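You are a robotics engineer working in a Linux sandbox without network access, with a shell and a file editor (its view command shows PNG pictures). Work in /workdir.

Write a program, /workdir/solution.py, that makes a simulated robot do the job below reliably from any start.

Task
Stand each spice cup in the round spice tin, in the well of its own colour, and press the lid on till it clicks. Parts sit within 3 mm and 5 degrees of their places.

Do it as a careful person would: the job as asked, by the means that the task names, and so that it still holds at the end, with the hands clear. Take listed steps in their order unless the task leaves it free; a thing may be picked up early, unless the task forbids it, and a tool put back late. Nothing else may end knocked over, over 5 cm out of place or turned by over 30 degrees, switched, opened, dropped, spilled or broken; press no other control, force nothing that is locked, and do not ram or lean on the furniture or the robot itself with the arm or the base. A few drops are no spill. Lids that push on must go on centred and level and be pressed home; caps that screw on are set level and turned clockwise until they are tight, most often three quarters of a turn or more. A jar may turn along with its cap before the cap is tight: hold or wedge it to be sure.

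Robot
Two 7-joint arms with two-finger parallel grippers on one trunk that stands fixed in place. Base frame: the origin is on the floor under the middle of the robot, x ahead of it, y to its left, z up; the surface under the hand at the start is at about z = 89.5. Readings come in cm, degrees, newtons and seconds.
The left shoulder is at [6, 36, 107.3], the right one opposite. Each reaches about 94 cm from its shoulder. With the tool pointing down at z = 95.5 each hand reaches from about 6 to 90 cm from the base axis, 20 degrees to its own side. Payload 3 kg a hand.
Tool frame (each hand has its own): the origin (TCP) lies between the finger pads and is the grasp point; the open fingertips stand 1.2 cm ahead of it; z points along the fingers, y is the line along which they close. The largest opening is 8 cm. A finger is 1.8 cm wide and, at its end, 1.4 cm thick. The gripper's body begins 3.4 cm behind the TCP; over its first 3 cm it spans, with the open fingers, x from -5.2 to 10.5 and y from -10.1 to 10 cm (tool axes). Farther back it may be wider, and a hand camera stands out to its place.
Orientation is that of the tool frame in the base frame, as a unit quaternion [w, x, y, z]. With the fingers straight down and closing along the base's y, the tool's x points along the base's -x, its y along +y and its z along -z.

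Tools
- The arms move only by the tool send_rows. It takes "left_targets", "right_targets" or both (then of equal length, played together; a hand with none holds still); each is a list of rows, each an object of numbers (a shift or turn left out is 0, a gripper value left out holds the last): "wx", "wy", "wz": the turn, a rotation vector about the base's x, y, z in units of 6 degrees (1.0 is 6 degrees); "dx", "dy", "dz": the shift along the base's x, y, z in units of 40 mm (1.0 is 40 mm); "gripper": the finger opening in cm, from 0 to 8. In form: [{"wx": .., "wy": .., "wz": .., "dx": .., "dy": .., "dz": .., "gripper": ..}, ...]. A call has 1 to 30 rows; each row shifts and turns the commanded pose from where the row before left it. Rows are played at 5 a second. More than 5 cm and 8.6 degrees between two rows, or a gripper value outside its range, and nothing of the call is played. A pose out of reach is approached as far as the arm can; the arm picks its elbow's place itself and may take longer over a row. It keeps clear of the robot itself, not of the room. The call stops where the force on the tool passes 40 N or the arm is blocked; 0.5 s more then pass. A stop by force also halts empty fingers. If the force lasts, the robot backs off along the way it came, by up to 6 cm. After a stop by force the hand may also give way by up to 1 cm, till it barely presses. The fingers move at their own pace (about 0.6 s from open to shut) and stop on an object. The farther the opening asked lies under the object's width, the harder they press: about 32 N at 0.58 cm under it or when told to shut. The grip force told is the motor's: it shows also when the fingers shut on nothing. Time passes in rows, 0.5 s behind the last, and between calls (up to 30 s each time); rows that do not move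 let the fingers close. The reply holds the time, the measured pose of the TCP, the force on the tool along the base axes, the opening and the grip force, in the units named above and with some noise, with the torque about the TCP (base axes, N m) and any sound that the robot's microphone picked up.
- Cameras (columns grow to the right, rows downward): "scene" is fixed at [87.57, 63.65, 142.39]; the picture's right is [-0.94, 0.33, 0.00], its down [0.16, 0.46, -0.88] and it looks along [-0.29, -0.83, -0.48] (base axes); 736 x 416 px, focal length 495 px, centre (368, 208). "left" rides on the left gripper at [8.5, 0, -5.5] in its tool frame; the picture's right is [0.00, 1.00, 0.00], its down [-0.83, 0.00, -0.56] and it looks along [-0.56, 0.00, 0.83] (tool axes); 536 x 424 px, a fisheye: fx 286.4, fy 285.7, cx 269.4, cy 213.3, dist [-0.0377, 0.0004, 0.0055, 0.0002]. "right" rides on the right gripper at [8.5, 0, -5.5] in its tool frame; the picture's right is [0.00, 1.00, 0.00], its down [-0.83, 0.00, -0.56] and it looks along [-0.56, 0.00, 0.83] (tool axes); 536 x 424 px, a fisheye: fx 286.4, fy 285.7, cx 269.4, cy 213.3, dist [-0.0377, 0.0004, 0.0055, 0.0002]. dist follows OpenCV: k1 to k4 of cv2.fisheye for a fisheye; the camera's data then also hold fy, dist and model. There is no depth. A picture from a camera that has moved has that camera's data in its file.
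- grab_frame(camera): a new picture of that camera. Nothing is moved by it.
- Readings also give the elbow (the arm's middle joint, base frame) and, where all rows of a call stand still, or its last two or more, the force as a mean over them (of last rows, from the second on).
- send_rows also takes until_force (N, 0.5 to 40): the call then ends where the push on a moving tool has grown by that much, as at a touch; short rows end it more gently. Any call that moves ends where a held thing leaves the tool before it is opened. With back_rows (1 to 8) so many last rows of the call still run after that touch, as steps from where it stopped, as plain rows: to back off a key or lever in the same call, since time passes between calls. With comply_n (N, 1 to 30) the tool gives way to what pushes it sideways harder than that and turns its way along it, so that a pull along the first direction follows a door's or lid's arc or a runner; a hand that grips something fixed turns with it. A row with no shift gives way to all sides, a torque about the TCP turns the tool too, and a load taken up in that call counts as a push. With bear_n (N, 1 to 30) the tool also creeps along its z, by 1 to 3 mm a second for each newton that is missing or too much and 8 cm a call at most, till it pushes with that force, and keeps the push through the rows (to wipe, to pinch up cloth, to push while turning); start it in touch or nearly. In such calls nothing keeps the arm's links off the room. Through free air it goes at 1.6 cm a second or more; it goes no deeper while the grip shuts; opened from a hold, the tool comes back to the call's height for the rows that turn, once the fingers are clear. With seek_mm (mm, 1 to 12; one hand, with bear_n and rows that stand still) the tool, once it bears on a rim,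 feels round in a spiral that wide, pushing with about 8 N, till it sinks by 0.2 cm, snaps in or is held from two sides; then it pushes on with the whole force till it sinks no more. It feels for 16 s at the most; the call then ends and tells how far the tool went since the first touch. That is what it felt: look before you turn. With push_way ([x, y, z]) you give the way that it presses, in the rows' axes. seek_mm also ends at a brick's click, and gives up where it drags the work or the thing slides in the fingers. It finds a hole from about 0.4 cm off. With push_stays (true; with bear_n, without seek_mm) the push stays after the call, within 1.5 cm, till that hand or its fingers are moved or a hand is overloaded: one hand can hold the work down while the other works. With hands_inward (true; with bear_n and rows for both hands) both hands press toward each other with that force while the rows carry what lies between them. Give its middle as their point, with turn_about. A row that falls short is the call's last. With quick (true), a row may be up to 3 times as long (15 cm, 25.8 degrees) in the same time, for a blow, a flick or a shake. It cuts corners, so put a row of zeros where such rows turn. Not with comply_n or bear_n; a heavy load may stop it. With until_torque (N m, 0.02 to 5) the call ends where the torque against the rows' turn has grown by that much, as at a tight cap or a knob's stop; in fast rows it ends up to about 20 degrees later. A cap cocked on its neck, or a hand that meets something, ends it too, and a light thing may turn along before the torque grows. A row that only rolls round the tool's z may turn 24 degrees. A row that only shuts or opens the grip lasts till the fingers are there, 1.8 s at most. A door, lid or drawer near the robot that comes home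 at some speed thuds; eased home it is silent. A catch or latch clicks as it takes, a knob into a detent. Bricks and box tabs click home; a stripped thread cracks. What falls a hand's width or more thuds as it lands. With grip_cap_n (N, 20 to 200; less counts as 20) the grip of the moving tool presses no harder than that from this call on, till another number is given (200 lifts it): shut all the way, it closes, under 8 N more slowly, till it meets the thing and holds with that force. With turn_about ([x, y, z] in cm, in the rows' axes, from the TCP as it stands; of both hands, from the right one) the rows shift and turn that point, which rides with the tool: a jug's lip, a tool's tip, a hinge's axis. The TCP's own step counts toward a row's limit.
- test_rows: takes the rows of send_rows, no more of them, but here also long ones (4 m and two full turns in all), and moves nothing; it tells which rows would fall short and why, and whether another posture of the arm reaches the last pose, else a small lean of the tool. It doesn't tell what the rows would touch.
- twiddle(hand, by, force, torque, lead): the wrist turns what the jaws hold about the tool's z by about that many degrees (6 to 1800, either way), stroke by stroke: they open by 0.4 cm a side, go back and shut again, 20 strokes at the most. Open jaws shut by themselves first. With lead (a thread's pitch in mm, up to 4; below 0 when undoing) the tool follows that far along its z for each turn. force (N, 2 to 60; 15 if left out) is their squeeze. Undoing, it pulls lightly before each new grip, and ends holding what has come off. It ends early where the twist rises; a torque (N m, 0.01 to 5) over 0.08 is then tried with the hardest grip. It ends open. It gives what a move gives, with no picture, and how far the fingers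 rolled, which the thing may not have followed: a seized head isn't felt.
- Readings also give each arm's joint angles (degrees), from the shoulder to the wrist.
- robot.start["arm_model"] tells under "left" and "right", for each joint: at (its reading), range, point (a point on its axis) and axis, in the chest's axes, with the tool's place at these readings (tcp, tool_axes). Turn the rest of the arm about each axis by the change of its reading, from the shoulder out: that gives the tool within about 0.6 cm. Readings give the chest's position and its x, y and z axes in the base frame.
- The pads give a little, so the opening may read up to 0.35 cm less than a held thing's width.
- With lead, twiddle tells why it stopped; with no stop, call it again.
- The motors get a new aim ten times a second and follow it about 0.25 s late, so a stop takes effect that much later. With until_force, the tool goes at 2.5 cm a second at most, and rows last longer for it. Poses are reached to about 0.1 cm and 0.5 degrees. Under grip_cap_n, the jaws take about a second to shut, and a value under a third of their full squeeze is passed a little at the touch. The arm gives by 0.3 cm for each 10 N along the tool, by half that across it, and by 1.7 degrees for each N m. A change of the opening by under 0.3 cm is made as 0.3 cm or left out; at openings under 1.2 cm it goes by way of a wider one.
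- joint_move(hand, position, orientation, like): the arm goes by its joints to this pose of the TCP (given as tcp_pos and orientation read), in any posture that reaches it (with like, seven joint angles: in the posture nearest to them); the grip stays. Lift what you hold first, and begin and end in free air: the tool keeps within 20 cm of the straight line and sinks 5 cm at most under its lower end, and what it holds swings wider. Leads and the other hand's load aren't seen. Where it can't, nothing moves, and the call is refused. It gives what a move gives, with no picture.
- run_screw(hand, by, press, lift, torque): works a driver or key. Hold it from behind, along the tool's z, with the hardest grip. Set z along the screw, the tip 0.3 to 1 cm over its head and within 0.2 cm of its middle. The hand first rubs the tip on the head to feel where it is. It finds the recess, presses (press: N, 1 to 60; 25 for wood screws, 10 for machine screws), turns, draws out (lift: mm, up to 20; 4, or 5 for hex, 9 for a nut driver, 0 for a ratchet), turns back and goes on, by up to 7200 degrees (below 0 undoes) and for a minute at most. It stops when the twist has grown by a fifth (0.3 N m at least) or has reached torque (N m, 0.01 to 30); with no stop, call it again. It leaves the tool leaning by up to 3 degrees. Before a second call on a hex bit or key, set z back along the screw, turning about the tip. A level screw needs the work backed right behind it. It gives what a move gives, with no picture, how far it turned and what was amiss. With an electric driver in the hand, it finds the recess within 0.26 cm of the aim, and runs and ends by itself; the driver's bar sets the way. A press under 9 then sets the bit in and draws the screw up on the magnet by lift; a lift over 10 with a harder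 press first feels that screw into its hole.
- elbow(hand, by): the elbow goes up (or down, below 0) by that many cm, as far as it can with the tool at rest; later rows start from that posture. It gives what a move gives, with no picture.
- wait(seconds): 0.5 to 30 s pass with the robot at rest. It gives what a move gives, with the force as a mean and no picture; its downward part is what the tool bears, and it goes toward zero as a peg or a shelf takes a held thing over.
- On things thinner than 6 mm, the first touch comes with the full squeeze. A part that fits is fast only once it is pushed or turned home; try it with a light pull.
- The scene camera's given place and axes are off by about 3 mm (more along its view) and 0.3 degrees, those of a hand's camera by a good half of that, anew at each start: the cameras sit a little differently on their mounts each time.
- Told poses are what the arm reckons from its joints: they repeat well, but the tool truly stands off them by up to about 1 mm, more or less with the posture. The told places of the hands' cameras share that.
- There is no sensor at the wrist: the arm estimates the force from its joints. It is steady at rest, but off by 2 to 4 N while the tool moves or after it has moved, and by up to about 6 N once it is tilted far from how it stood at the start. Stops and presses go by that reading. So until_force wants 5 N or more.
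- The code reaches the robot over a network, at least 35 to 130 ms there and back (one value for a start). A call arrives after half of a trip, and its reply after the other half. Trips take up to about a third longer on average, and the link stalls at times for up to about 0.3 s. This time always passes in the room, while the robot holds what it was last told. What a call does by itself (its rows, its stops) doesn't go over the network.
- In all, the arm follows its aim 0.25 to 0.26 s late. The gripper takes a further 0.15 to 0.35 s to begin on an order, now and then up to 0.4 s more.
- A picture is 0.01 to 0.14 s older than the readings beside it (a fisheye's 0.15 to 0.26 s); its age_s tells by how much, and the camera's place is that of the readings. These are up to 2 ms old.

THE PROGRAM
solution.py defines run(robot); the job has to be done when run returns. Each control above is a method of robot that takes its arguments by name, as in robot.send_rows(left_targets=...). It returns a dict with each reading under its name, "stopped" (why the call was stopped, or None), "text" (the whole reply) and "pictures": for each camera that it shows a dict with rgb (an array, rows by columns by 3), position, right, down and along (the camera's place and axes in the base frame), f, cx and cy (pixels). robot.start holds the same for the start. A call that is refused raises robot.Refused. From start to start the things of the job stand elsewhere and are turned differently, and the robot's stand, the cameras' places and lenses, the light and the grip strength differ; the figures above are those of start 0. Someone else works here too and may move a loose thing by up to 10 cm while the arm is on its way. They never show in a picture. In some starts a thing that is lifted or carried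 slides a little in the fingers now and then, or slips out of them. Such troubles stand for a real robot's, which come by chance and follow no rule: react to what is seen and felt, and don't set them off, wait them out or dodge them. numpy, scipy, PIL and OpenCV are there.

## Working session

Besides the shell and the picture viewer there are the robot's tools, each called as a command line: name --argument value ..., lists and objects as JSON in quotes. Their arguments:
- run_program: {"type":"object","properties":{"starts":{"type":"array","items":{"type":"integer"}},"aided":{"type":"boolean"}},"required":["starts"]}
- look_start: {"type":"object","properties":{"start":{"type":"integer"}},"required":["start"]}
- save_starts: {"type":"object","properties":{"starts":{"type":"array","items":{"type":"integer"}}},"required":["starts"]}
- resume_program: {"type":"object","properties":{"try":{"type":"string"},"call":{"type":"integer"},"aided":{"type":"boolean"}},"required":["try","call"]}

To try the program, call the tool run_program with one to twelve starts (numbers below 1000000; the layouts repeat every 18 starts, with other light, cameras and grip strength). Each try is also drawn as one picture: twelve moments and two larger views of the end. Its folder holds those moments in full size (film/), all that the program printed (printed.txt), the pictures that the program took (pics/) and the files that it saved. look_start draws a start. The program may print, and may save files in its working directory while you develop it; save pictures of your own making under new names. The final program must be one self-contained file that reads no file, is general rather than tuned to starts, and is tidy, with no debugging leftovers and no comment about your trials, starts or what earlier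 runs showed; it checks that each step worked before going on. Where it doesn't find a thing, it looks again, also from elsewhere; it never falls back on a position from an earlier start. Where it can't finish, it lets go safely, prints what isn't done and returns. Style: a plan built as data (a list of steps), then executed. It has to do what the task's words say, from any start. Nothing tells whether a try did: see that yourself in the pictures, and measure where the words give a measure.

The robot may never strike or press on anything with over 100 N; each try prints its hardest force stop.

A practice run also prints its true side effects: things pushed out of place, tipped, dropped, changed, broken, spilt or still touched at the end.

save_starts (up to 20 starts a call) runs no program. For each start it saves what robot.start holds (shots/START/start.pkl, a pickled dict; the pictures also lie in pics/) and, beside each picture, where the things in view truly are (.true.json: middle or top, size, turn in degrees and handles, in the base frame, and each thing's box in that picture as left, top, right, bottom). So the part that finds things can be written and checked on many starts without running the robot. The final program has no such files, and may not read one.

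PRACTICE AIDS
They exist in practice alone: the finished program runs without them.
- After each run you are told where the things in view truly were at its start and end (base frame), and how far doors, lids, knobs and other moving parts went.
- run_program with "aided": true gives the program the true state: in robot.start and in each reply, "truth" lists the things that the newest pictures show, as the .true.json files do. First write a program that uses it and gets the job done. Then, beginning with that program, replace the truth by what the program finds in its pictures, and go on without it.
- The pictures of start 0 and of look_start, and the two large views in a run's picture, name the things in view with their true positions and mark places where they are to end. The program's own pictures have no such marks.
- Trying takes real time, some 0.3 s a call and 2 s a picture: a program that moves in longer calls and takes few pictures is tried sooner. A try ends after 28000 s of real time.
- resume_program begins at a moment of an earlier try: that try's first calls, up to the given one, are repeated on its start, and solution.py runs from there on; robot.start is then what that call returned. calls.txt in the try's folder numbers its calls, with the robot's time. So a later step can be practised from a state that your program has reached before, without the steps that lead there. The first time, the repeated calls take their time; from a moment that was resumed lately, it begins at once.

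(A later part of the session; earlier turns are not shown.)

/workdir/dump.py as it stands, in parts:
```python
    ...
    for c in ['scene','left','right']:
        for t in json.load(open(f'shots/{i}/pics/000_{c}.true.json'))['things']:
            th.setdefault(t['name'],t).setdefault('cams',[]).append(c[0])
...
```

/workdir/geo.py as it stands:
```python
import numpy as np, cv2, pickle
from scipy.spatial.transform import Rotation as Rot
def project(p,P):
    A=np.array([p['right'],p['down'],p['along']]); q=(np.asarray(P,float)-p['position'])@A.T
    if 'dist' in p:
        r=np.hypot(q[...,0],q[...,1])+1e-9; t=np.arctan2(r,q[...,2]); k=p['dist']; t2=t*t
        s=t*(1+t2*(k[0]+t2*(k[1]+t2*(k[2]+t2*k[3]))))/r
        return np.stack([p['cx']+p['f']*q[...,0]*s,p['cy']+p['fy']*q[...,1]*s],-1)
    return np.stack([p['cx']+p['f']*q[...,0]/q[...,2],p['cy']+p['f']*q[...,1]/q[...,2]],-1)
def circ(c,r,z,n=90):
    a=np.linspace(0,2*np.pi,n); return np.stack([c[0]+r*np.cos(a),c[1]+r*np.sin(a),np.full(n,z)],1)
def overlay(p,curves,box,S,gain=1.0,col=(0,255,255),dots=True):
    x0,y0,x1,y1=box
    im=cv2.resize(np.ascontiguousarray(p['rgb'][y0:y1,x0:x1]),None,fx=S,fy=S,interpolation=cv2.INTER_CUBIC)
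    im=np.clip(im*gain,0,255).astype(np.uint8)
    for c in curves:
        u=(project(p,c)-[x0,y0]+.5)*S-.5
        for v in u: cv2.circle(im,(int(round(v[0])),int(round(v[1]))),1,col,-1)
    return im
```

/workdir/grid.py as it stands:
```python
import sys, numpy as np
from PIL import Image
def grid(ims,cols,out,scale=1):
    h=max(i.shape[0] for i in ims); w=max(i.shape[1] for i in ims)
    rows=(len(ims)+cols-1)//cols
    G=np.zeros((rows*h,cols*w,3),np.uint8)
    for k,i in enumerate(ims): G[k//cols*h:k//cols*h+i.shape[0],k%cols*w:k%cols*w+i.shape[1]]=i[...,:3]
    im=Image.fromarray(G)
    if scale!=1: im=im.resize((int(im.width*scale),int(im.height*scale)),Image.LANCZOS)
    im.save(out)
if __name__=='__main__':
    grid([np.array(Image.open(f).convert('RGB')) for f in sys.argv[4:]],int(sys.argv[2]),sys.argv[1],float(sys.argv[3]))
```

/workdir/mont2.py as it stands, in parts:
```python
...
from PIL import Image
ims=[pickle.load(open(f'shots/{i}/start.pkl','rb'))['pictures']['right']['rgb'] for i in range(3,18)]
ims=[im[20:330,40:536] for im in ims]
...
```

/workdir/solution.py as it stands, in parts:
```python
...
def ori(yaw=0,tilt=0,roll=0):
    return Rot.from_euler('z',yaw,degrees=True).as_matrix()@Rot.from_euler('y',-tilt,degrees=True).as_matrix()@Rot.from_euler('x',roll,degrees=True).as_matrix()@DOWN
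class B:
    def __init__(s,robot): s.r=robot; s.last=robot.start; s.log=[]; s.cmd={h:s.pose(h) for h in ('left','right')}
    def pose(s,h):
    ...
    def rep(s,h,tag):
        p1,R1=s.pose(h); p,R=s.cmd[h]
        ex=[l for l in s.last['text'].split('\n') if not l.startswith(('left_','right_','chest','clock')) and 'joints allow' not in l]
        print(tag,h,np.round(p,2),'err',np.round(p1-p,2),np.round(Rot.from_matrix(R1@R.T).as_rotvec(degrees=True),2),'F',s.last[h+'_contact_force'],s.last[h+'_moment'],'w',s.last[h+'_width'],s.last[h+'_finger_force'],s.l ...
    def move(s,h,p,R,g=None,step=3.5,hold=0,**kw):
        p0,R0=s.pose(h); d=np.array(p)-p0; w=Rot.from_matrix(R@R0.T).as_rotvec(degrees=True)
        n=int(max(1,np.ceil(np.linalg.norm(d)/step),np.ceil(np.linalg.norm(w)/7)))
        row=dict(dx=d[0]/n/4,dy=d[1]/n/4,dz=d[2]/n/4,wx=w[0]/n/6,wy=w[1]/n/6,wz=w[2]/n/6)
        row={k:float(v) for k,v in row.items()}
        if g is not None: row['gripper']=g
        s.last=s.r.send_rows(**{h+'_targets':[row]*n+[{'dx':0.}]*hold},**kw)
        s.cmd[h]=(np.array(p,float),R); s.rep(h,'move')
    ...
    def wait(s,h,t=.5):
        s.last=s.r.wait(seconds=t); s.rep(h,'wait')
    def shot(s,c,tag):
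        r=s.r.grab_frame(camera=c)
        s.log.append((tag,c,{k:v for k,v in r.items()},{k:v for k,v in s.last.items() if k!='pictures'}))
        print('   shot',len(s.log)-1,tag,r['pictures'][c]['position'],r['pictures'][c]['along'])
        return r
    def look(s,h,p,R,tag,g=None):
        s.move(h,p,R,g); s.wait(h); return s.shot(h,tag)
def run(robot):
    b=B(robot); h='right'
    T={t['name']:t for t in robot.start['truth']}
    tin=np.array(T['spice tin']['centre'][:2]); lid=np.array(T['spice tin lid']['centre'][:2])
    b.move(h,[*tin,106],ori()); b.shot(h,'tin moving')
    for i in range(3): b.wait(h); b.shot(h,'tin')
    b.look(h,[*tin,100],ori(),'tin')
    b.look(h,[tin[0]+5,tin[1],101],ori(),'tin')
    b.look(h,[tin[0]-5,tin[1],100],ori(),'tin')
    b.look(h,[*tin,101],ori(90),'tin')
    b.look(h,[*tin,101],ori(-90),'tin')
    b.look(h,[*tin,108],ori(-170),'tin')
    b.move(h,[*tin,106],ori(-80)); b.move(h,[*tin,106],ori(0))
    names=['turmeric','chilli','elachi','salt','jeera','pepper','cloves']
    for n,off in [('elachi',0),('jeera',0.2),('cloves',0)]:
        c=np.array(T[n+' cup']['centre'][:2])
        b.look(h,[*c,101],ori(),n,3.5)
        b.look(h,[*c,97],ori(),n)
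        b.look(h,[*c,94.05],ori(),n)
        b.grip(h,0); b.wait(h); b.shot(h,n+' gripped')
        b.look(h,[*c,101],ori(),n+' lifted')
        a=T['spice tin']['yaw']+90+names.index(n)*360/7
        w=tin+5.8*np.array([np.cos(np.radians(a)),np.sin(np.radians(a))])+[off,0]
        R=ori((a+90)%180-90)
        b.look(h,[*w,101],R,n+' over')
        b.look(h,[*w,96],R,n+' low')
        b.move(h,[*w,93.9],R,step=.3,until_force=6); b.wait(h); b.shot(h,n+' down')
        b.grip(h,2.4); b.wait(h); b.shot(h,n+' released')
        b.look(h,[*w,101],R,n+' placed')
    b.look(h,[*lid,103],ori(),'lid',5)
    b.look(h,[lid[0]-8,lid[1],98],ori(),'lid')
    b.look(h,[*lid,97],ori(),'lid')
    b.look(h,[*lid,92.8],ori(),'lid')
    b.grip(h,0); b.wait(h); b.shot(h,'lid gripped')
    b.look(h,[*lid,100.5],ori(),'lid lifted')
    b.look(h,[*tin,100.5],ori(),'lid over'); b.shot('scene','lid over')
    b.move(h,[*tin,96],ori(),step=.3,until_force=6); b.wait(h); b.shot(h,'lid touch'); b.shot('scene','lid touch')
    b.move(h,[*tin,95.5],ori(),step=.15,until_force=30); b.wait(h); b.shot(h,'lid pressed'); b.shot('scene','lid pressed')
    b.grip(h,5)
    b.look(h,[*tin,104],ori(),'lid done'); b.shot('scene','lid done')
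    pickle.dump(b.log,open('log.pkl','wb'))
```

```bash
cd /workdir; grep -v "^   shot" runs/003_start0/printed.txt | sed -e "s/\['stops so far[^]]*\]//; s/; the commanded pose now lies.*//; s/right //" | cut -c1-190 | sed -n '1,5p;18,75p'; grep shot runs/003_start0/printed.txt | head -5; python3 - <<'E'
import pickle
L=pickle.load(open('runs/003_start0/log.pkl','rb'))
prev=None
for k,(tag,c,r,st) in enumerate(L):
    t={x['name']:(x['centre'],x.get('tilt')) for x in r['truth']}
    cur=t.get('spice tin')
    if cur!=prev: print(k,tag,cur)
    prev=cur
E
```

```text
move [ 73.9 -26.9 106. ] err [ 0.02  0.06 -0.03] [0.   0.11 0.  ] F [-0.1, -0.5, 0.6] [0.18, 0.02, 0.1] w 8.01 0.0 2.1 None []
wait [ 73.9 -26.9 106. ] err [ 0.01  0.05 -0.01] [0. 0. 0.] F [-0.9, -0.5, 1.5] [0.09, -0.06, 0.1] w 8.01 0.2 3.3 None []
wait [ 73.9 -26.9 106. ] err [ 0.01  0.05 -0.01] [0. 0. 0.] F [-1.0, -0.4, 1.5] [0.08, -0.07, 0.11] w 8.01 0.0 4.5 None []
wait [ 73.9 -26.9 106. ] err [ 0.01  0.05 -0.01] [0. 0. 0.] F [-0.9, -0.4, 1.5] [0.1, -0.07, 0.11] w 8.01 0.1 5.6 None []
move [ 73.9 -26.9 100. ] err [ 0.06  0.06 -0.07] [0. 0. 0.] F [-0.3, -1.8, -0.4] [0.04, 0.16, 0.17] w 8.01 0.1 6.8 None []
move [ 73.9 -26.9 106. ] err [ 0.06 -0.02  0.04] [-0.11 -0.23  0.23] F [-1.0, -1.0, 0.3] [0.12, -0.05, -0.02] w 8.01 0.1 35.1 None []
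move [ 66.8 -10.4 101. ] err [-0.08 -0.01 -0.01] [-0.34  0.34 -0.23] F [-1.1, -1.2, -0.5] [0.19, -0.02, 0.14] w 3.48 0.1 37.0 None []
wait [ 66.8 -10.4 101. ] err [-0.06 -0.05  0.  ] [-0.23  0.34 -0.23] F [-1.0, -1.5, -0.5] [0.21, -0.03, 0.13] w 3.48 0.1 38.1 None []
move [ 66.8 -10.4  97. ] err [0.04 0.07 0.01] [ 0.11 -0.34 -0.23] F [-2.8, -1.0, 0.3] [0.16, -0.21, 0.24] w 3.48 0.0 39.9 None []
wait [ 66.8 -10.4  97. ] err [0.04 0.07 0.02] [ 0.11 -0.34 -0.23] F [-2.8, -0.9, 0.2] [0.15, -0.22, 0.23] w 3.48 0.0 41.0 None []
move [ 66.8  -10.4   94.05] err [-0.04 -0.03  0.  ] [-0.23  0.23  0.34] F [-0.6, -0.4, 0.4] [0.15, -0.05, 0.15] w 3.48 0.1 41.9 None []
wait [ 66.8  -10.4   94.05] err [-0.03 -0.02  0.01] [-0.23  0.23  0.34] F [-0.6, -1.1, 0.1] [0.18, 0.01, 0.16] w 3.48 0.1 42.9 None []
grip [ 66.8  -10.4   94.05] err [-0.03 -0.01  0.02] [-0.23  0.23  0.34] F [-0.6, -1.3, 0.0] [0.16, 0.04, 0.14] w 1.38 31.3 44.2 None []
wait [ 66.8  -10.4   94.05] err [-0.03 -0.01  0.02] [-0.23  0.23  0.34] F [-0.5, -1.2, 0.0] [0.15, 0.03, 0.13] w 1.38 31.3 45.3 None []
move [ 66.8 -10.4 101. ] err [ 0.07 -0.01 -0.04] [ 0.23  0.11 -0.23] F [-0.8, -0.9, -0.7] [0.08, -0.07, -0.14] w 1.38 31.4 46.3 None []
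wait [ 66.8 -10.4 101. ] err [ 0.04 -0.01 -0.01] [ 0.34  0.11 -0.23] F [-1.3, -0.4, -0.3] [-0.01, -0.11, -0.09] w 1.38 32.2 47.4 None []
move [ 79.69 -26.61 101.  ] err [-0.03  0.03  0.01] [ 0.23 -0.22 -0.11] F [0.0, 0.5, -1.3] [0.03, -0.07, 0.05] w 1.38 32.2 50.0 None []
wait [ 79.69 -26.61 101.  ] err [-0.04  0.03  0.01] [ 0.23 -0.22 -0.11] F [0.0, 0.4, -1.3] [0.03, -0.06, 0.04] w 1.38 32.1 51.1 None []
move [ 79.69 -26.61  96.  ] err [ 0.13 -0.1   3.38] [ 1.18 -1.35 -0.11] F [-2.9, -2.5, 4.0] [0.29, -0.27, 0.11] w 1.38 32.2 52.3 stopped in row 2 (right hand): the force on the tool passed i
wait [ 79.69 -26.61  96.  ] err [ 0.13 -0.11  3.38] [ 1.29 -1.34 -0.11] F [-2.7, -1.8, 3.6] [0.32, -0.27, 0.13] w 1.38 31.9 53.4 None 
move [ 79.69 -26.61  93.9 ] err [ 0.13 -0.11  5.48] [ 1.18 -1.35 -0.11] F [-1.6, -1.6, 1.0] [0.21, -0.17, 0.11] w 1.38 31.8 54.5 stopped in row 3 (right hand): the force on the tool changed 
wait [ 79.69 -26.61  93.9 ] err [ 0.13 -0.1   5.48] [ 1.18 -1.35 -0.11] F [-1.8, -1.2, -0.5] [0.19, -0.19, 0.13] w 1.38 31.7 55.6 None 
grip [ 79.69 -26.61  93.9 ] err [ 0.08 -0.18  5.49] [ 1.3  -1.46  0.01] F [-1.3, -0.5, 0.8] [0.17, -0.03, 0.13] w 2.4 0.2 57.6 None 
wait [ 79.69 -26.61  93.9 ] err [ 0.08 -0.19  5.49] [ 1.41 -1.34  0.01] F [-1.6, -0.3, 1.1] [0.18, -0.02, 0.13] w 2.4 0.3 58.7 None 
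move [ 79.69 -26.61 101.  ] err [ 0.05 -0.08 -0.06] [-0.46  0.1   0.01] F [-1.4, -0.3, 0.2] [-0.07, -0.09, 0.02] w 2.4 0.1 59.7 None 
wait [ 79.69 -26.61 101.  ] err [ 0.05 -0.05 -0.06] [-0.46  0.1   0.01] F [-1.3, -0.2, 0.0] [-0.08, -0.09, -0.01] w 2.4 0.1 60.8 None 
move [ 59.8  -9.6 101. ] err [0.11 0.   0.02] [-0.11  0.34  0.  ] F [-1.6, 0.2, 0.5] [0.03, -0.07, 0.16] w 3.48 0.1 63.8 None 
wait [ 59.8  -9.6 101. ] err [0.11 0.   0.02] [-0.11  0.23  0.  ] F [-1.6, 0.3, 0.5] [0.04, -0.06, 0.16] w 3.48 0.1 64.8 None 
move [59.8 -9.6 97. ] err [-0.06  0.05  0.05] [0.34 0.   0.  ] F [-0.4, -1.9, 1.4] [0.24, -0.02, 0.08] w 3.48 0.1 66.7 None 
wait [59.8 -9.6 97. ] err [-0.05  0.04  0.05] [0.34 0.   0.  ] F [-0.6, -1.9, 1.4] [0.26, -0.04, 0.07] w 3.48 0.1 67.7 None 
move [59.8  -9.6  94.05] err [-0.02 -0.08 -0.04] [-0.23 -0.23  0.  ] F [-0.7, 0.6, -0.2] [-0.01, 0.0, 0.08] w 3.48 0.1 68.6 None 
wait [59.8  -9.6  94.05] err [-0.02 -0.05 -0.06] [-0.34 -0.34  0.  ] F [-0.9, 0.0, -0.6] [0.05, -0.08, 0.1] w 3.48 0.1 69.7 None 
grip [59.8  -9.6  94.05] err [-0.02 -0.05 -0.07] [-0.34 -0.34  0.  ] F [-1.0, 0.2, -0.6] [0.07, -0.1, 0.08] w 1.38 32.3 70.9 None 
wait [59.8  -9.6  94.05] err [-0.02 -0.05 -0.07] [-0.34 -0.34  0.  ] F [-1.0, 0.2, -0.6] [0.06, -0.09, 0.08] w 1.38 32.1 72.0 None 
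move [ 59.8  -9.6 101. ] err [-0.01  0.03  0.  ] [-0.11  0.23  0.  ] F [-1.0, -0.1, -0.2] [0.01, -0.01, -0.07] w 1.38 32.2 73.2 None 
wait [ 59.8  -9.6 101. ] err [0.02 0.02 0.05] [0.   0.11 0.  ] F [-0.4, 0.3, -0.7] [-0.13, 0.03, -0.06] w 1.38 32.6 74.3 None 
move [ 72.53 -21.32 101.  ] err [ 0.11 -0.04 -0.05] [ 0.37 -0.28  0.13] F [-0.8, 0.0, -0.4] [-0.07, 0.0, 0.1] w 1.38 32.0 77.3 None 
wait [ 72.53 -21.32 101.  ] err [ 0.03 -0.01  0.02] [ 0.3  -0.37  0.13] F [-0.5, 0.2, 0.0] [0.03, 0.16, 0.03] w 1.38 31.6 78.4 None 
move [ 72.53 -21.32  96.  ] err [ 0.05 -0.02  0.05] [-0.16 -0.02 -0.19] F [0.6, -0.1, -1.0] [0.04, 0.14, 0.07] w 1.38 31.7 79.5 None 
wait [ 72.53 -21.32  96.  ] err [ 0.05 -0.03  0.05] [-0.09  0.07 -0.19] F [0.4, -0.3, -1.0] [0.1, 0.1, 0.12] w 1.38 32.2 80.5 None 
move [ 72.53 -21.32  93.9 ] err [ 0.  -0.   0.1] [-0.09  0.07 -0.19] F [-1.4, -0.5, 0.4] [0.11, 0.0, 0.15] w 1.38 31.9 83.1 stopped in row 8 (right hand): the force on the tool changed by as
wait [ 72.53 -21.32  93.9 ] err [ 0.  -0.   0.1] [-0.09  0.07 -0.19] F [-1.5, -0.5, 0.3] [0.1, -0.01, 0.15] w 1.38 32.0 84.2 None 
grip [ 72.53 -21.32  93.9 ] err [ 0.   -0.01  0.1 ] [-0.09  0.07 -0.19] F [-1.4, -0.6, 0.2] [0.09, -0.01, 0.13] w 2.37 0.0 85.4 None 
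wait [ 72.53 -21.32  93.9 ] err [ 0.  -0.   0.1] [-0.09  0.07 -0.19] F [-1.4, -0.6, 0.2] [0.1, 0.0, 0.15] w 2.37 0.1 86.5 None 
move [ 72.53 -21.32 101.  ] err [-0.05 -0.04 -0.01] [0.   0.   0.13] F [-1.4, 1.2, -2.1] [-0.05, -0.12, 0.09] w 2.37 0.0 87.8 None 
wait [ 72.53 -21.32 101.  ] err [-0.06 -0.02 -0.02] [0.   0.   0.13] F [-1.5, 1.0, -1.9] [-0.02, -0.12, 0.09] w 2.37 0.1 88.8 None 
move [ 61.3  -0.1 101. ] err [-0.03  0.06 -0.03] [0. 0. 0.] F [-1.2, -0.7, -0.8] [0.1, -0.21, 0.0] w 3.48 0.0 91.7 None 
wait [ 61.3  -0.1 101. ] err [-0.02  0.03 -0.04] [ 0.11  0.   -0.11] F [-1.1, -0.7, -0.8] [0.1, -0.16, -0.02] w 3.48 0.0 92.8 None 
move [61.3 -0.1 97. ] err [ 0.01 -0.02  0.06] [ 0.    0.   -0.11] F [-1.4, -0.3, 1.7] [0.08, -0.08, 0.09] w 3.48 0.1 93.8 None 
wait [61.3 -0.1 97. ] err [ 0.03 -0.01  0.01] [ 0.11  0.   -0.23] F [-1.7, -0.8, 1.6] [0.13, -0.09, 0.12] w 3.48 0.0 94.9 None 
move [61.3  -0.1  94.05] err [-0.03 -0.06 -0.04] [-0.46  0.34  0.34] F [0.0, -1.6, -0.1] [0.19, 0.02, 0.1] w 3.48 0.0 95.7 None 
wait [61.3  -0.1  94.05] err [-0.04 -0.04 -0.01] [-0.46  0.23  0.34] F [-0.2, -1.6, -0.4] [0.23, -0.02, 0.11] w 3.48 0.1 96.8 None 
grip [61.3  -0.1  94.05] err [-0.04 -0.04  0.  ] [-0.46  0.23  0.34] F [-0.8, -1.4, 0.1] [0.26, -0.08, 0.12] w 1.38 31.8 98.3 None 
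wait [61.3  -0.1  94.05] err [-0.04 -0.05  0.  ] [-0.46  0.23  0.34] F [-0.8, -1.5, 0.1] [0.25, -0.08, 0.12] w 1.38 31.7 99.3 None 
move [ 61.3  -0.1 101. ] err [-0.03  0.06  0.02] [ 0.11 -0.23 -0.11] F [-0.3, -1.4, -0.7] [0.1, -0.13, 0.05] w 1.38 31.6 100.4 None 
wait [ 61.3  -0.1 101. ] err [-0.02  0.03 -0.03] [ 0.11 -0.23 -0.11] F [-0.3, -1.6, -0.6] [0.1, -0.11, 0.04] w 1.38 32.6 101.5 None 
move [ 68.81 -29.67 101.  ] err [0.01 0.05 0.04] [ 0.03 -0.11 -0.08] F [-0.8, 1.2, -0.8] [-0.04, 0.0, 0.07] w 1.38 31.8 103.9 None 
wait [ 68.81 -29.67 101.  ] err [ 0.01  0.   -0.01] [-0.22 -0.06 -0.19] F [-1.4, 0.2, -1.2] [-0.03, -0.13, 0.08] w 1.38 31.8 105.0 None 
move [ 68.81 -29.67  96.  ] err [ 0.12 -0.07  3.4 ] [ 0.25 -0.05  0.14] F [-3.0, -1.2, 4.5] [0.11, -0.06, 0.15] w 1.38 32.7 106.2 stopped in row 2 (right hand): the force on the tool passed 
wait [ 68.81 -29.67  96.  ] err [ 0.13 -0.07  3.4 ] [0.22 0.06 0.14] F [-2.9, -1.5, 3.7] [0.11, -0.1, 0.16] w 1.38 32.1 107.2 None 
move [ 68.81 -29.67  93.9 ] err [ 0.11 -0.1   5.5 ] [ 0.17 -0.19  0.25] F [-0.7, -1.5, 1.2] [0.11, 0.05, 0.11] w 1.38 31.5 108.4 stopped in row 3 (right hand): the force on the tool changed 
wait [ 68.81 -29.67  93.9 ] err [ 0.11 -0.07  5.5 ] [ 0.25 -0.05  0.25] F [-1.3, -1.4, 0.5] [0.13, 0.05, 0.11] w 1.38 32.0 109.5 None 
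grip [ 68.81 -29.67  93.9 ] err [ 0.11 -0.07  5.52] [ 0.25 -0.05  0.25] F [-0.8, -0.8, 0.1] [0.12, 0.03, 0.02] w 2.37 0.0 110.8 None 
   shot 0 tin moving [ 65.37 -26.91 111.49] [ 0.5603 -0.0002 -0.8283]
   shot 1 tin [ 65.37 -26.9  111.52] [ 0.5613 -0.0002 -0.8276]
   shot 2 tin [ 65.37 -26.9  111.52] [ 0.5613 -0.0002 -0.8276]
   shot 3 tin [ 65.37 -26.9  111.52] [ 0.5613 -0.0002 -0.8276]
   shot 4 tin [ 65.41 -26.87 105.5 ] [ 0.5615  0.0001 -0.8274]
0 tin moving ([73.9, -26.9, 92.3], 0)
4 tin ([76.1, -32.1, 92.3], 0)
19 elachi placed ([76.2, -32.1, 92.3], 0)
40 lid ([76.1, -32.0, 92.3], 0)
50 lid pressed ([76.2, -32.1, 92.3], 0)
52 lid done ([76.2, -32.2, 92.3], 0)
```

View /workdir/runs/003_start0/film.png

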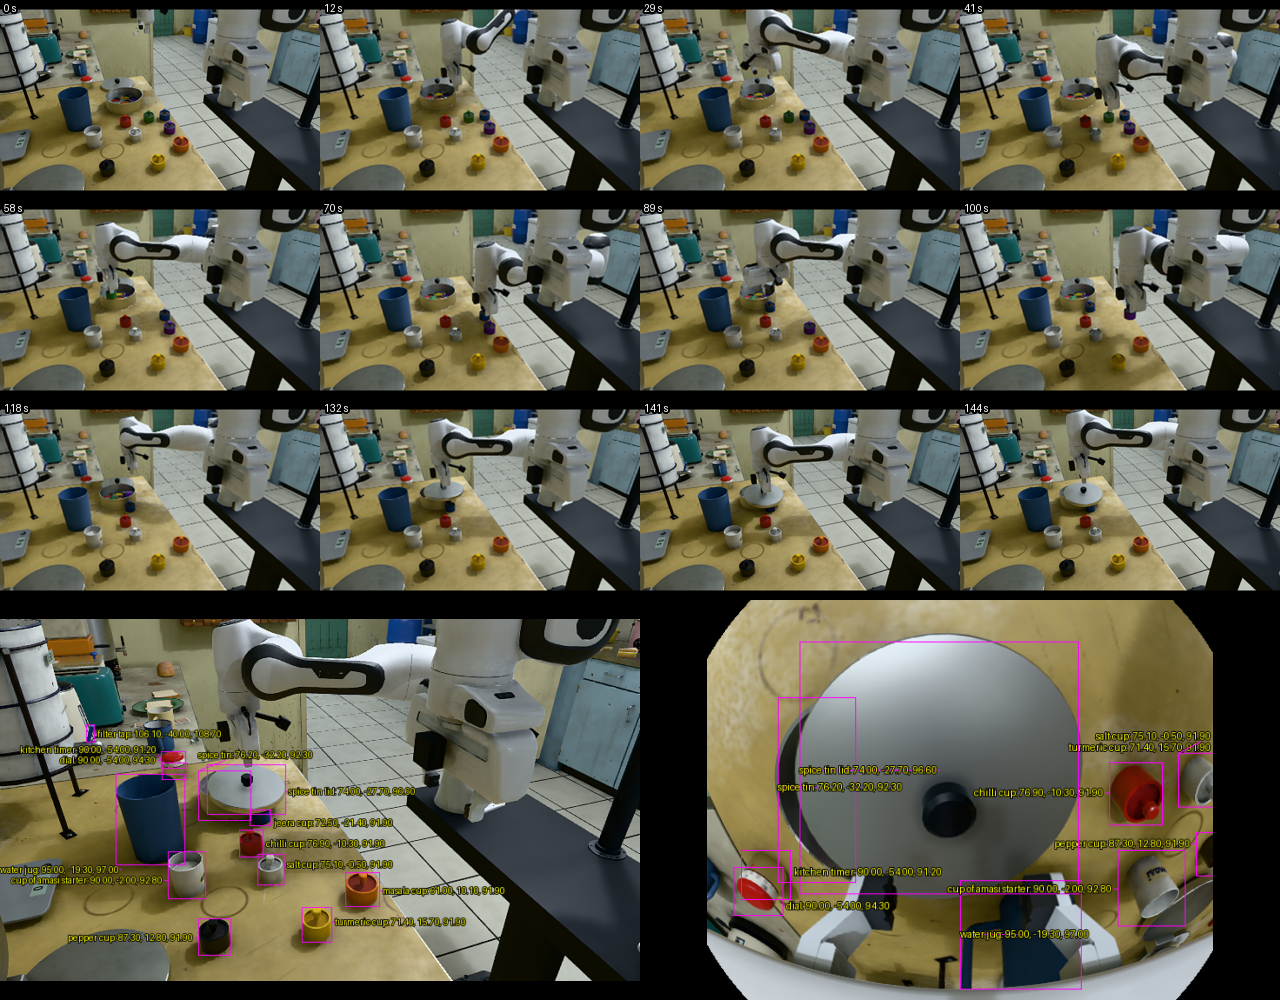

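```bash
cd /workdir; python3 - <<'E'
s=open('solution.py').read()
s=s.replace("""        print('   shot'""","""        for t in r['truth']: s.T[t['name']]=t
        print('   shot'""")
s=s.replace("s.log=[];","s.log=[]; s.T={t['name']:t for t in robot.start['truth']};")
s=s.replace("""    T={t['name']:t for t in robot.start['truth']}
""","    T=b.T\n")
s=s.replace("""    for i in range(3): b.wait(h); b.shot(h,'tin')
    b.look(h,[*tin,100],ori(),'tin')
    b.look(h,[tin[0]+5,tin[1],101],ori(),'tin')
""","""    b.wait(h); b.shot(h,'tin')
    b.look(h,[*tin,100],ori(),'tin')
    tin=np.array(T['spice tin']['centre'][:2])
    b.look(h,[*tin,100],ori(),'tin')
    b.look(h,[tin[0]+4,tin[1],101],ori(),'tin')
""")
s=s.replace("""        a=T['spice tin']['yaw']""","""        tin=np.array(T['spice tin']['centre'][:2])
        a=T['spice tin']['yaw']""")
s=s.replace("[('elachi',0),('jeera',0.2),('cloves',0)]","[('elachi',0),('jeera',0.15),('cloves',0),('chilli',-.3),('salt',0)]")
s=s.replace("    b.look(h,[*lid,103]","    tin=np.array(T['spice tin']['centre'][:2]); lid=np.array(T['spice tin lid']['centre'][:2])\n    b.look(h,[*tin,103],ori(),'tin full')\n    b.look(h,[*lid,103]")
s=s.replace("""        b.look(h,[*c,97],ori(),n)
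        b.look(h,[*c,94.05],ori(),n)
""","""        b.look(h,[*c,97],ori(),n)
        b.move(h,[*c,94.05],ori())
""")
s=s.replace("""        ex=[l for l in s.last['text'].split('\\n') if not l.startswith(('left_','right_','chest','clock')) and 'joints allow' not in l]""","""        ex=[l[:70] for l in s.last['text'].split('\\n') if not l.startswith(('left_','right_','chest','clock','stops so far')) and 'joints allow' not in l]""").replace("s.last['clock'],s.last['stopped'],ex","s.last['clock'],ex")
s=s.replace("R,n+' placed')","R,n+' placed'); print('TRUE',T[n+' cup'],T['spice tin']['centre'],w)")
s=s.replace("b.shot('scene','lid done')","b.shot('scene','lid done'); print('TRUE',T['spice tin lid'],T['spice tin'])")
open('solution.py','w').write(s)
E
cp solution.py probe2.py
```

```text
(no output)
```

run_program --starts '[0]' --aided true

```text
start 0: the program ran to its end; ended at 189 s after 205 calls; force stops 0; side effects: none; picture: runs/004_start0/film.png
truly, at the start (base frame, cm): spice tin middle [73.9, -26.9, 92.3], turned 170.0 degrees; turmeric cup middle [71.4, 15.7, 91.9], turned 108.0 degrees; chilli cup middle [76.9, -10.3, 91.9], turned -35.0 degrees; elachi cup middle [66.8, -10.4, 91.9], turned 87.0 degrees; salt cup middle [75.1, -0.5, 91.9], turned 48.0 degrees; jeera cup middle [59.8, -9.6, 91.9], turned -163.0 degrees; pepper cup middle [87.3, 12.8, 91.9], turned -55.0 degrees; cloves cup middle [61.3, -0.1, 91.9], turned -108.0 degrees; masala cup middle [61.0, 10.1, 91.9], turned -82.0 degrees; spice tin lid middle [73.5, -50.5, 91.5], turned 18.0 degrees; water jug middle [95.0, -19.3, 97.0], turned 90.0 degrees
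truly, at the end (base frame, cm): spice tin middle [74.0, -27.0, 92.3], turned 170.0 degrees; turmeric cup middle [71.4, 15.7, 91.9], turned 108.0 degrees; chilli cup middle [77.9, -31.4, 92.3], turned -80.0 degrees; elachi cup middle [79.9, -26.7, 92.3], turned 90.0 degrees; salt cup middle [77.4, -22.3, 92.3], turned 103.0 degrees; jeera cup middle [72.4, -21.4, 92.3], turned 119.0 degrees; pepper cup middle [87.3, 12.8, 91.9], turned -55.0 degrees; cloves cup middle [68.9, -29.8, 92.3], turned -79.0 degrees; masala cup middle [61.0, 10.1, 91.9], turned -82.0 degrees; spice tin lid middle [74.0, -27.0, 95.9], turned 17.0 degrees; water jug middle [95.0, -19.3, 97.0], turned 90.0 degrees; fourth bench drawer middle [77.9, -36.3, 76.2], slid to 0.0 (shut 0.0, open 39.0); cup of amasi starter middle [90.0, -2.0, 92.8], turned -90.0 degrees; dial middle [90.0, -54.0, 94.3], turned to 0.0 degrees (shut 0.0, open 355.0); kitchen timer middle [90.0, -54.0, 91.2], turned -90.0 degrees; filter tap middle [106.1, -40.0, 108.7], turned to -0.0 degrees (shut 0.0, open 50.0)
truly, parts that move: fourth bench drawer slides from 0 (shut) to 390 (open) mm: 0 at the start, 0 to 0 on the way, 0 at the end; dial turns from 0 (shut) to 355 (open) degrees: 0 at the start, 0 to 0 on the way, 0 at the end; filter tap turns from 0 (shut) to 50 (open) degrees: -0 at the start, -0 to -0 on the way, -0 at the end; third bench drawer slides from 0 (shut) to 390 (open) mm: 0 at the start, 0 to 0 on the way, 0 at the end; kitchen scale tare button slides from 0 (shut) to 2 (open) mm: -0 at the start, -0 to -0 on the way, -0 at the end
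97 -50.52  98.29] [ 0.5634  0.0011 -0.8262]
move right [ 73.5 -50.5 100.5] err [ 0.06 -0.02 -0.06] [0.11 0.34 0.23] F [-0.4, -0.8, -1.5] [0.13, 0.04, 0.03] w 2.76 32.7 171.0 []
wait right [ 73.5 -50.5 100.5] err [ 0.06 -0.03 -0.02] [0.11 0.34 0.23] F [-0.6, -0.9, -1.4] [0.1, 0.02, 0.04] w 2.76 32.2 172.0 []
   shot 60 lid lifted [ 65.05 -50.58 106.06] [ 0.5575  0.0037 -0.8302]
move right [ 73.9 -27.  100.5] err [ 0.04  0.01 -0.03] [0.   0.23 0.  ] F [-1.2, -1.0, 0.1] [0.14, -0.22, 0.07] w 2.76 32.0 174.1 []
wait right [ 73.9 -27.  100.5] err [ 0.03 -0.02 -0.01] [0.   0.11 0.  ] F [-0.7, -0.8, 0.1] [0.13, -0.13, 0.03] w 2.76 31.8 175.2 []
   shot 61 lid over [ 65.42 -27.05 106.05] [ 0.5594  0.0003 -0.8289]
   shot 62 lid over [ 87.57  63.65 142.39] [-0.2874 -0.8267 -0.4837]
move right [ 73.9 -27.   96. ] err [-0.01  0.02  1.3 ] [ 0.   -0.23 -0.34] F [-0.1, -1.0, 1.6] [0.09, 0.02, -0.01] w 2.76 32.2 178.6 ['stopped in row 13 (right hand): the force on the tool changed by as mu']
wait right [ 73.9 -27.   96. ] err [-0.01  0.02  1.3 ] [ 0.   -0.23 -0.34] F [-0.3, -0.8, 2.2] [0.11, 0.0, 0.01] w 2.76 32.4 179.6 []
   shot 63 lid touch [ 65.34 -26.96 102.83] [ 0.5638 -0.0038 -0.8259]
   shot 64 lid touch [ 87.57  63.65 142.39] [-0.2874 -0.8267 -0.4837]
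move right [ 73.9 -27.   95.5] err [0.04 0.02 1.62] [-0.23 -0.46  0.23] F [-7.1, -1.4, 29.7] [0.21, -0.01, 0.02] w 2.76 32.2 183.0 ['heard: snap']
wait right [ 73.9 -27.   95.5] err [0.05 0.01 1.62] [-0.23 -0.46  0.23] F [-7.0, -1.4, 29.7] [0.2, -0.01, 0.03] w 2.76 32.1 184.1 []
   shot 65 lid pressed [ 65.35 -27.02 102.55] [ 0.5687 -0.0014 -0.8225]
   shot 66 lid pressed [ 87.57  63.65 142.39] [-0.2874 -0.8267 -0.4837]
grip right [ 73.9 -27.   95.5] err [0.13 0.   1.62] [-0.23 -0.46  0.23] F [-1.7, -2.4, 0.1] [0.02, -0.1, 0.07] w 4.95 0.1 186.7 []
move right [ 73.9 -27.  104. ] err [-0.15  0.   -1.64] [0.   0.23 0.23] F [-2.5, -0.9, -0.1] [0.13, -0.13, 0.02] w 4.95 0.1 187.6 []
wait right [ 73.9 -27.  104. ] err [-0.14  0.02 -1.64] [0.   0.46 0.23] F [-2.0, -0.5, -0.2] [0.11, -0.15, -0.02] w 4.95 0.1 188.7 []
   shot 67 lid done [ 65.24 -27.05 107.94] [ 0.5562  0.0026 -0.8311]
   shot 68 lid done [ 87.57  63.65 142.39] [-0.2874 -0.8267 -0.4837]
TRUE {'name': 'spice tin lid', 'centre': [74.0, -27.0, 95.9], 'size': [18.3, 18.3, 4.0], 'yaw': 17.0, 'tilt': 0, 'foot_top_z': [93.9, 97.9]} {'name': 'spice tin', 'centre': [74.0, -27.0, 92.3], 'size': [17.5, 17.5, 5.6], 'yaw': 170.0, 'tilt': 0, 'foot_top_z': [89.5, 95.1]}
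```

```bash
cd /workdir; grep -E -B1 "stopped|TRUE|heard" runs/004_start0/printed.txt | grep -v -E "^--|shot" | sed -e "s/right //; s/'size.*'yaw/yaw/" | cut -c1-200 ; grep -E "lid gripped" -B3 runs/004_start0/printed.txt | cut -c1-160; python3 - <<'E'
import pickle
from grid import grid
L=pickle.load(open('runs/004_start0/log.pkl','rb'))
print([(k,l[0]) for k,l in enumerate(L)])
ims=[L[k][2]['pictures'][L[k][1]]['rgb'] for k in [20,21,22,23,24,26,49,50,55,58,61,67]]
grid(ims,4,'view/a.png',0.9)
E
```

```text
move [ 79.69 -26.61  93.9 ] err [0.06 0.08 0.55] [-0.23  0.11 -0.22] F [-0.1, -2.1, 0.4] [0.23, -0.03, 0.18] w 1.38 32.0 51.5 ['stopped in row 8 (right hand): the force on the tool changed by as muc']
TRUE {'name': 'elachi cup', 'centre': [79.8, -26.6, 92.3], yaw': 90.0, 'tilt': 0, 'foot_top_z': [89.9, 94.8]} [73.9, -26.9, 92.3] [ 79.69279014 -26.61089386]
move [ 72.38 -21.35  93.9 ] err [-0.05  0.03  1.21] [-0.02  0.16 -0.04] F [-0.3, 1.6, -1.0] [-0.17, 0.02, 0.08] w 1.41 31.9 75.7 ['stopped in row 6 (right hand): the force on the tool changed by as mu
TRUE {'name': 'jeera cup', 'centre': [72.4, -21.4, 92.3], yaw': 119.0, 'tilt': 0, 'foot_top_z': [89.9, 94.8]} [73.9, -27.0, 92.3] [ 72.3819239  -21.34504526]
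move [ 68.81 -29.77  93.9 ] err [ 0.02 -0.01  0.53] [ 0.33  0.08 -0.33] F [-1.0, -0.4, 0.7] [0.06, -0.04, 0.06] w 1.38 31.7 100.8 ['stopped in row 8 (right hand): the force on the tool changed by as m
TRUE {'name': 'cloves cup', 'centre': [68.8, -29.8, 92.3], yaw': -79.0, 'tilt': 0, 'foot_top_z': [89.9, 94.8]} [73.9, -27.0, 92.3] [ 68.80631487 -29.77387308]
move [ 77.44 -31.35  93.9 ] err [ 0.05 -0.04  1.43] [-0.09 -0.21  0.05] F [0.0, -0.1, -2.5] [-0.08, 0.06, 0.16] w 1.41 31.7 124.1 ['stopped in row 6 (right hand): the force on the tool changed by as m
TRUE {'name': 'chilli cup', 'centre': [77.8, -31.3, 92.3], yaw': -80.0, 'tilt': 0, 'foot_top_z': [89.9, 94.8]} [73.9, -27.0, 92.3] [ 77.43777786 -31.34873098]
move [ 77.29 -22.29  93.9 ] err [-0.01  0.01  0.65] [ 0.1   0.05 -0.03] F [0.4, 0.7, 0.4] [0.04, -0.02, 0.11] w 1.38 32.0 148.3 ['stopped in row 7 (right hand): the force on the tool changed by as muc
TRUE {'name': 'salt cup', 'centre': [77.3, -22.3, 92.3], yaw': 103.0, 'tilt': 0, 'foot_top_z': [89.9, 94.8]} [73.9, -27.0, 92.3] [ 77.2857133  -22.29075957]
move [ 73.9 -27.   96. ] err [-0.01  0.02  1.3 ] [ 0.   -0.23 -0.34] F [-0.1, -1.0, 1.6] [0.09, 0.02, -0.01] w 2.76 32.2 178.6 ['stopped in row 13 (right hand): the force on the tool changed by as mu'
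move [ 73.9 -27.   95.5] err [0.04 0.02 1.62] [-0.23 -0.46  0.23] F [-7.1, -1.4, 29.7] [0.21, -0.01, 0.02] w 2.76 32.2 183.0 ['heard: snap']
TRUE {'name': 'spice tin lid', 'centre': [74.0, -27.0, 95.9], yaw': 170.0, 'tilt': 0, 'foot_top_z': [89.5, 95.1]}
   shot 58 lid [ 64.97 -50.52  98.34] [ 0.5634  0.001  -0.8262]
grip right [ 73.5 -50.5  92.8] err [ 0.01  0.01 -0.04] [ 0.   -0.23  0.11] F [-0.5, -0.2, 1.3] [-0.02, -0.16, -0.01] w 2.76 31.8 168.6 []
wait right [ 73.5 -50.5  92.8] err [ 0.01  0.02 -0.05] [ 0.   -0.23  0.11] F [-0.5, 0.3, 1.5] [-0.14, -0.14, -0.01] w 2.76 32.3 169.7 []
   shot 59 lid gripped [ 64.97 -50.52  98.29] [ 0.5634  0.0011 -0.8262]
[(0, 'tin moving'), (1, 'tin'), (2, 'tin'), (3, 'tin'), (4, 'tin'), (5, 'tin'), (6, 'tin'), (7, 'tin'), (8, 'tin'), (9, 'elachi'), (10, 'elachi'), (11, 'elachi gripped'), (12, 'elachi lifted'), (13, 'elachi over'), (14, 'elachi low'), (15, 'elachi down'), (16, 'elachi released'), (17, 'elachi placed'), (18, 'jeera'), (19, 'jeera'), (20, 'jeera gripped'), (21, 'jeera lifted'), (22, 'jeera over'), (23, 'jeera low'), (24, 'jeera down'), (25, 'jeera released'), (26, 'jeera placed'), (27, 'cloves'), (28, 'cloves'), (29, 'cloves gripped'), (30, 'cloves lifted'), (31, 'cloves over'), (32, 'cloves low'), (33, 'cloves down'), (34, 'cloves released'), (35, 'cloves placed'), (36, 'chilli'), (37, 'chilli'), (38, 'chilli gripped'), (39, 'chilli lifted'), (40, 'chilli over'), (41, 'chilli low'), (42, 'chilli down'), (43, 'chilli released'), (44, 'chilli placed'), (45, 'salt'), (46, 'salt'), (47, 'salt gripped'), (48, 'salt lifted'), (49, 'salt over'), (50, 'salt low'), (51, 'salt down'), (52, 'salt released'), (53, 'salt placed'), (54, 'tin full'), (55, 'lid'), (56, 'lid'), (57, 'lid'), (58, 'lid'), (59, 'lid gripped'), (60, 'lid lifted'),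 (61, 'lid over'), (62, 'lid over'), (63, 'lid touch'), (64, 'lid touch'), (65, 'lid pressed'), (66, 'lid pressed'), (67, 'lid done'), (68, 'lid done')]
```

View /workdir/view/a.png

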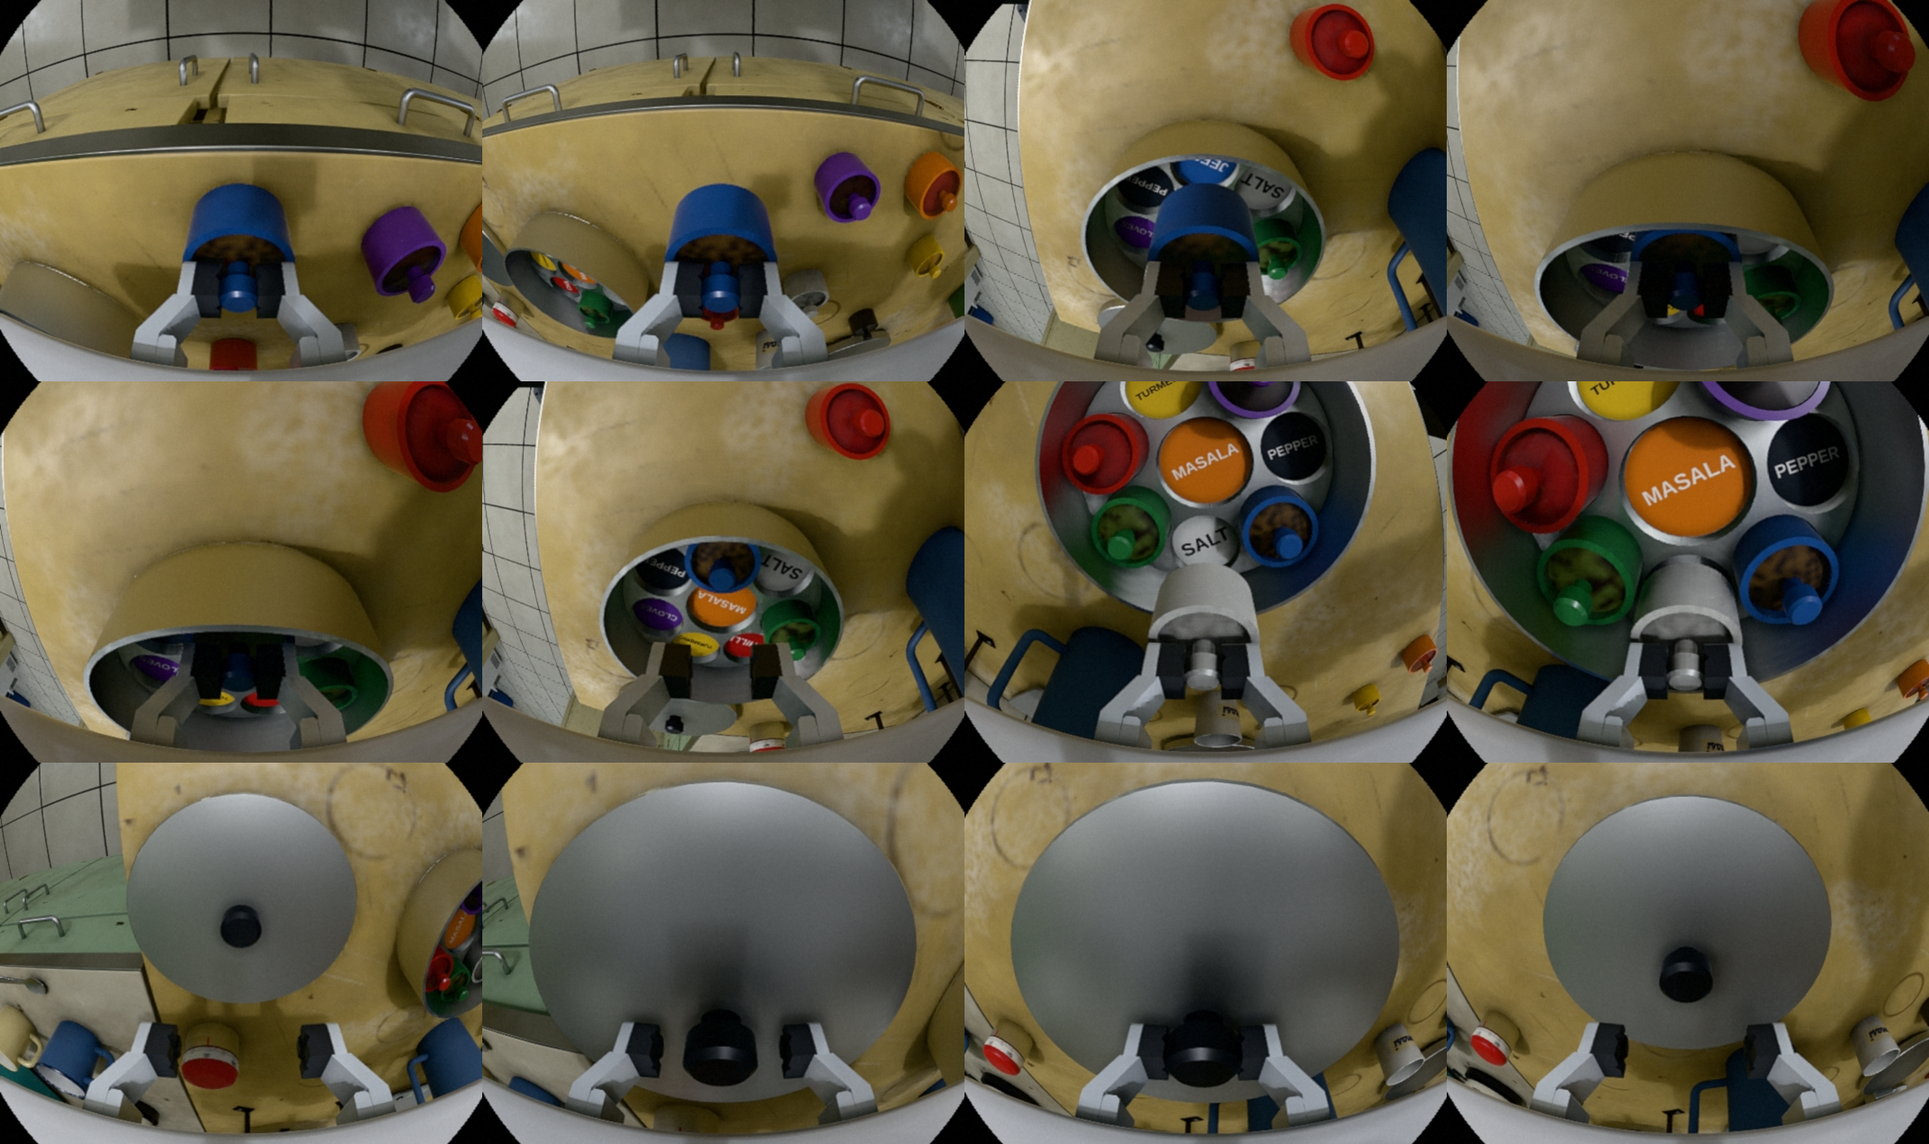

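```bash
cd /workdir; cat > colstat.py <<'E'
from geo import *; import json
import matplotlib; matplotlib.use('Agg'); import matplotlib.pyplot as plt
names=['turmeric','chilli','elachi','salt','jeera','pepper','cloves','masala']
cols=dict(zip(names,['gold','red','green','grey','blue','black','purple','orange']))
fig,ax=plt.subplots(2,2,figsize=(15,12))
for i in range(18):
    s=pickle.load(open(f'shots/{i}/start.pkl','rb'))
    for c in ['left','right']:
        p=s['pictures'][c]; T={t['name']:t for t in json.load(open(f'shots/{i}/pics/000_{c}.true.json'))['things']}
        im=cv2.GaussianBlur(p['rgb'].astype(np.float32),(0,0),.8)
        def samp(P):
            u=project(p,P); ok=(u[:,0]>10)&(u[:,0]<525)&(u[:,1]>10)&(u[:,1]<280)
            u=np.round(u[ok]).astype(int); return im[u[:,1],u[:,0]]
        G=np.stack(np.meshgrid(np.arange(58,95,1.),np.arange(-50,50,1.),[89.5]),-1).reshape(-1,3)
        tab=samp(G); med=np.median(tab,0)
        if c=='right': print(i,med, np.round(med/med[1],2),end=' | ')
        def plot(v,col,m=2):
            if not len(v): return
            for a,w in ((ax[0],v),(ax[1],v/med*[140,120,60])):
                hsv=cv2.cvtColor((w/255).astype(np.float32)[None],cv2.COLOR_RGB2HSV)[0]
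                h=(hsv[:,0]+30)%360-30
                a[0].plot(h,hsv[:,1],'.',color=col,ms=m); a[1].plot(hsv[:,1],hsv[:,2],'.',color=col,ms=m)
        ok=np.abs(tab/tab.sum(1,keepdims=True)-med/med.sum()).max(1)<.09
        plot(tab[ok][::25],'c',1)
        for n in names:
            if n+' cup' not in T: continue
            cc=np.array(T[n+' cup']['centre']); d=p['position'][:2]-cc[:2]; D=np.linalg.norm(d)
            if D<15 or D>35: continue
            a=np.arctan2(d[1],d[0])+np.array([-.7,-.35,0,.35,.7]); r=T[n+' cup']['size'][0]/2
            P=np.concatenate([np.stack([cc[0]+r*np.cos(a),cc[1]+r*np.sin(a),np.full(5,z)],1) for z in (90.8,91.6)])
            plot(samp(P),cols[n])
plt.tight_layout(); plt.savefig('view/a.png',dpi=100)
E
python3 colstat.py
```

```text
Traceback (most recent call last):
  File "/workdir/colstat.py", line 2, in <module>
    import matplotlib; matplotlib.use('Agg'); import matplotlib.pyplot as plt
    ^^^^^^^^^^^^^^^^^
ModuleNotFoundError: No module named 'matplotlib'
```

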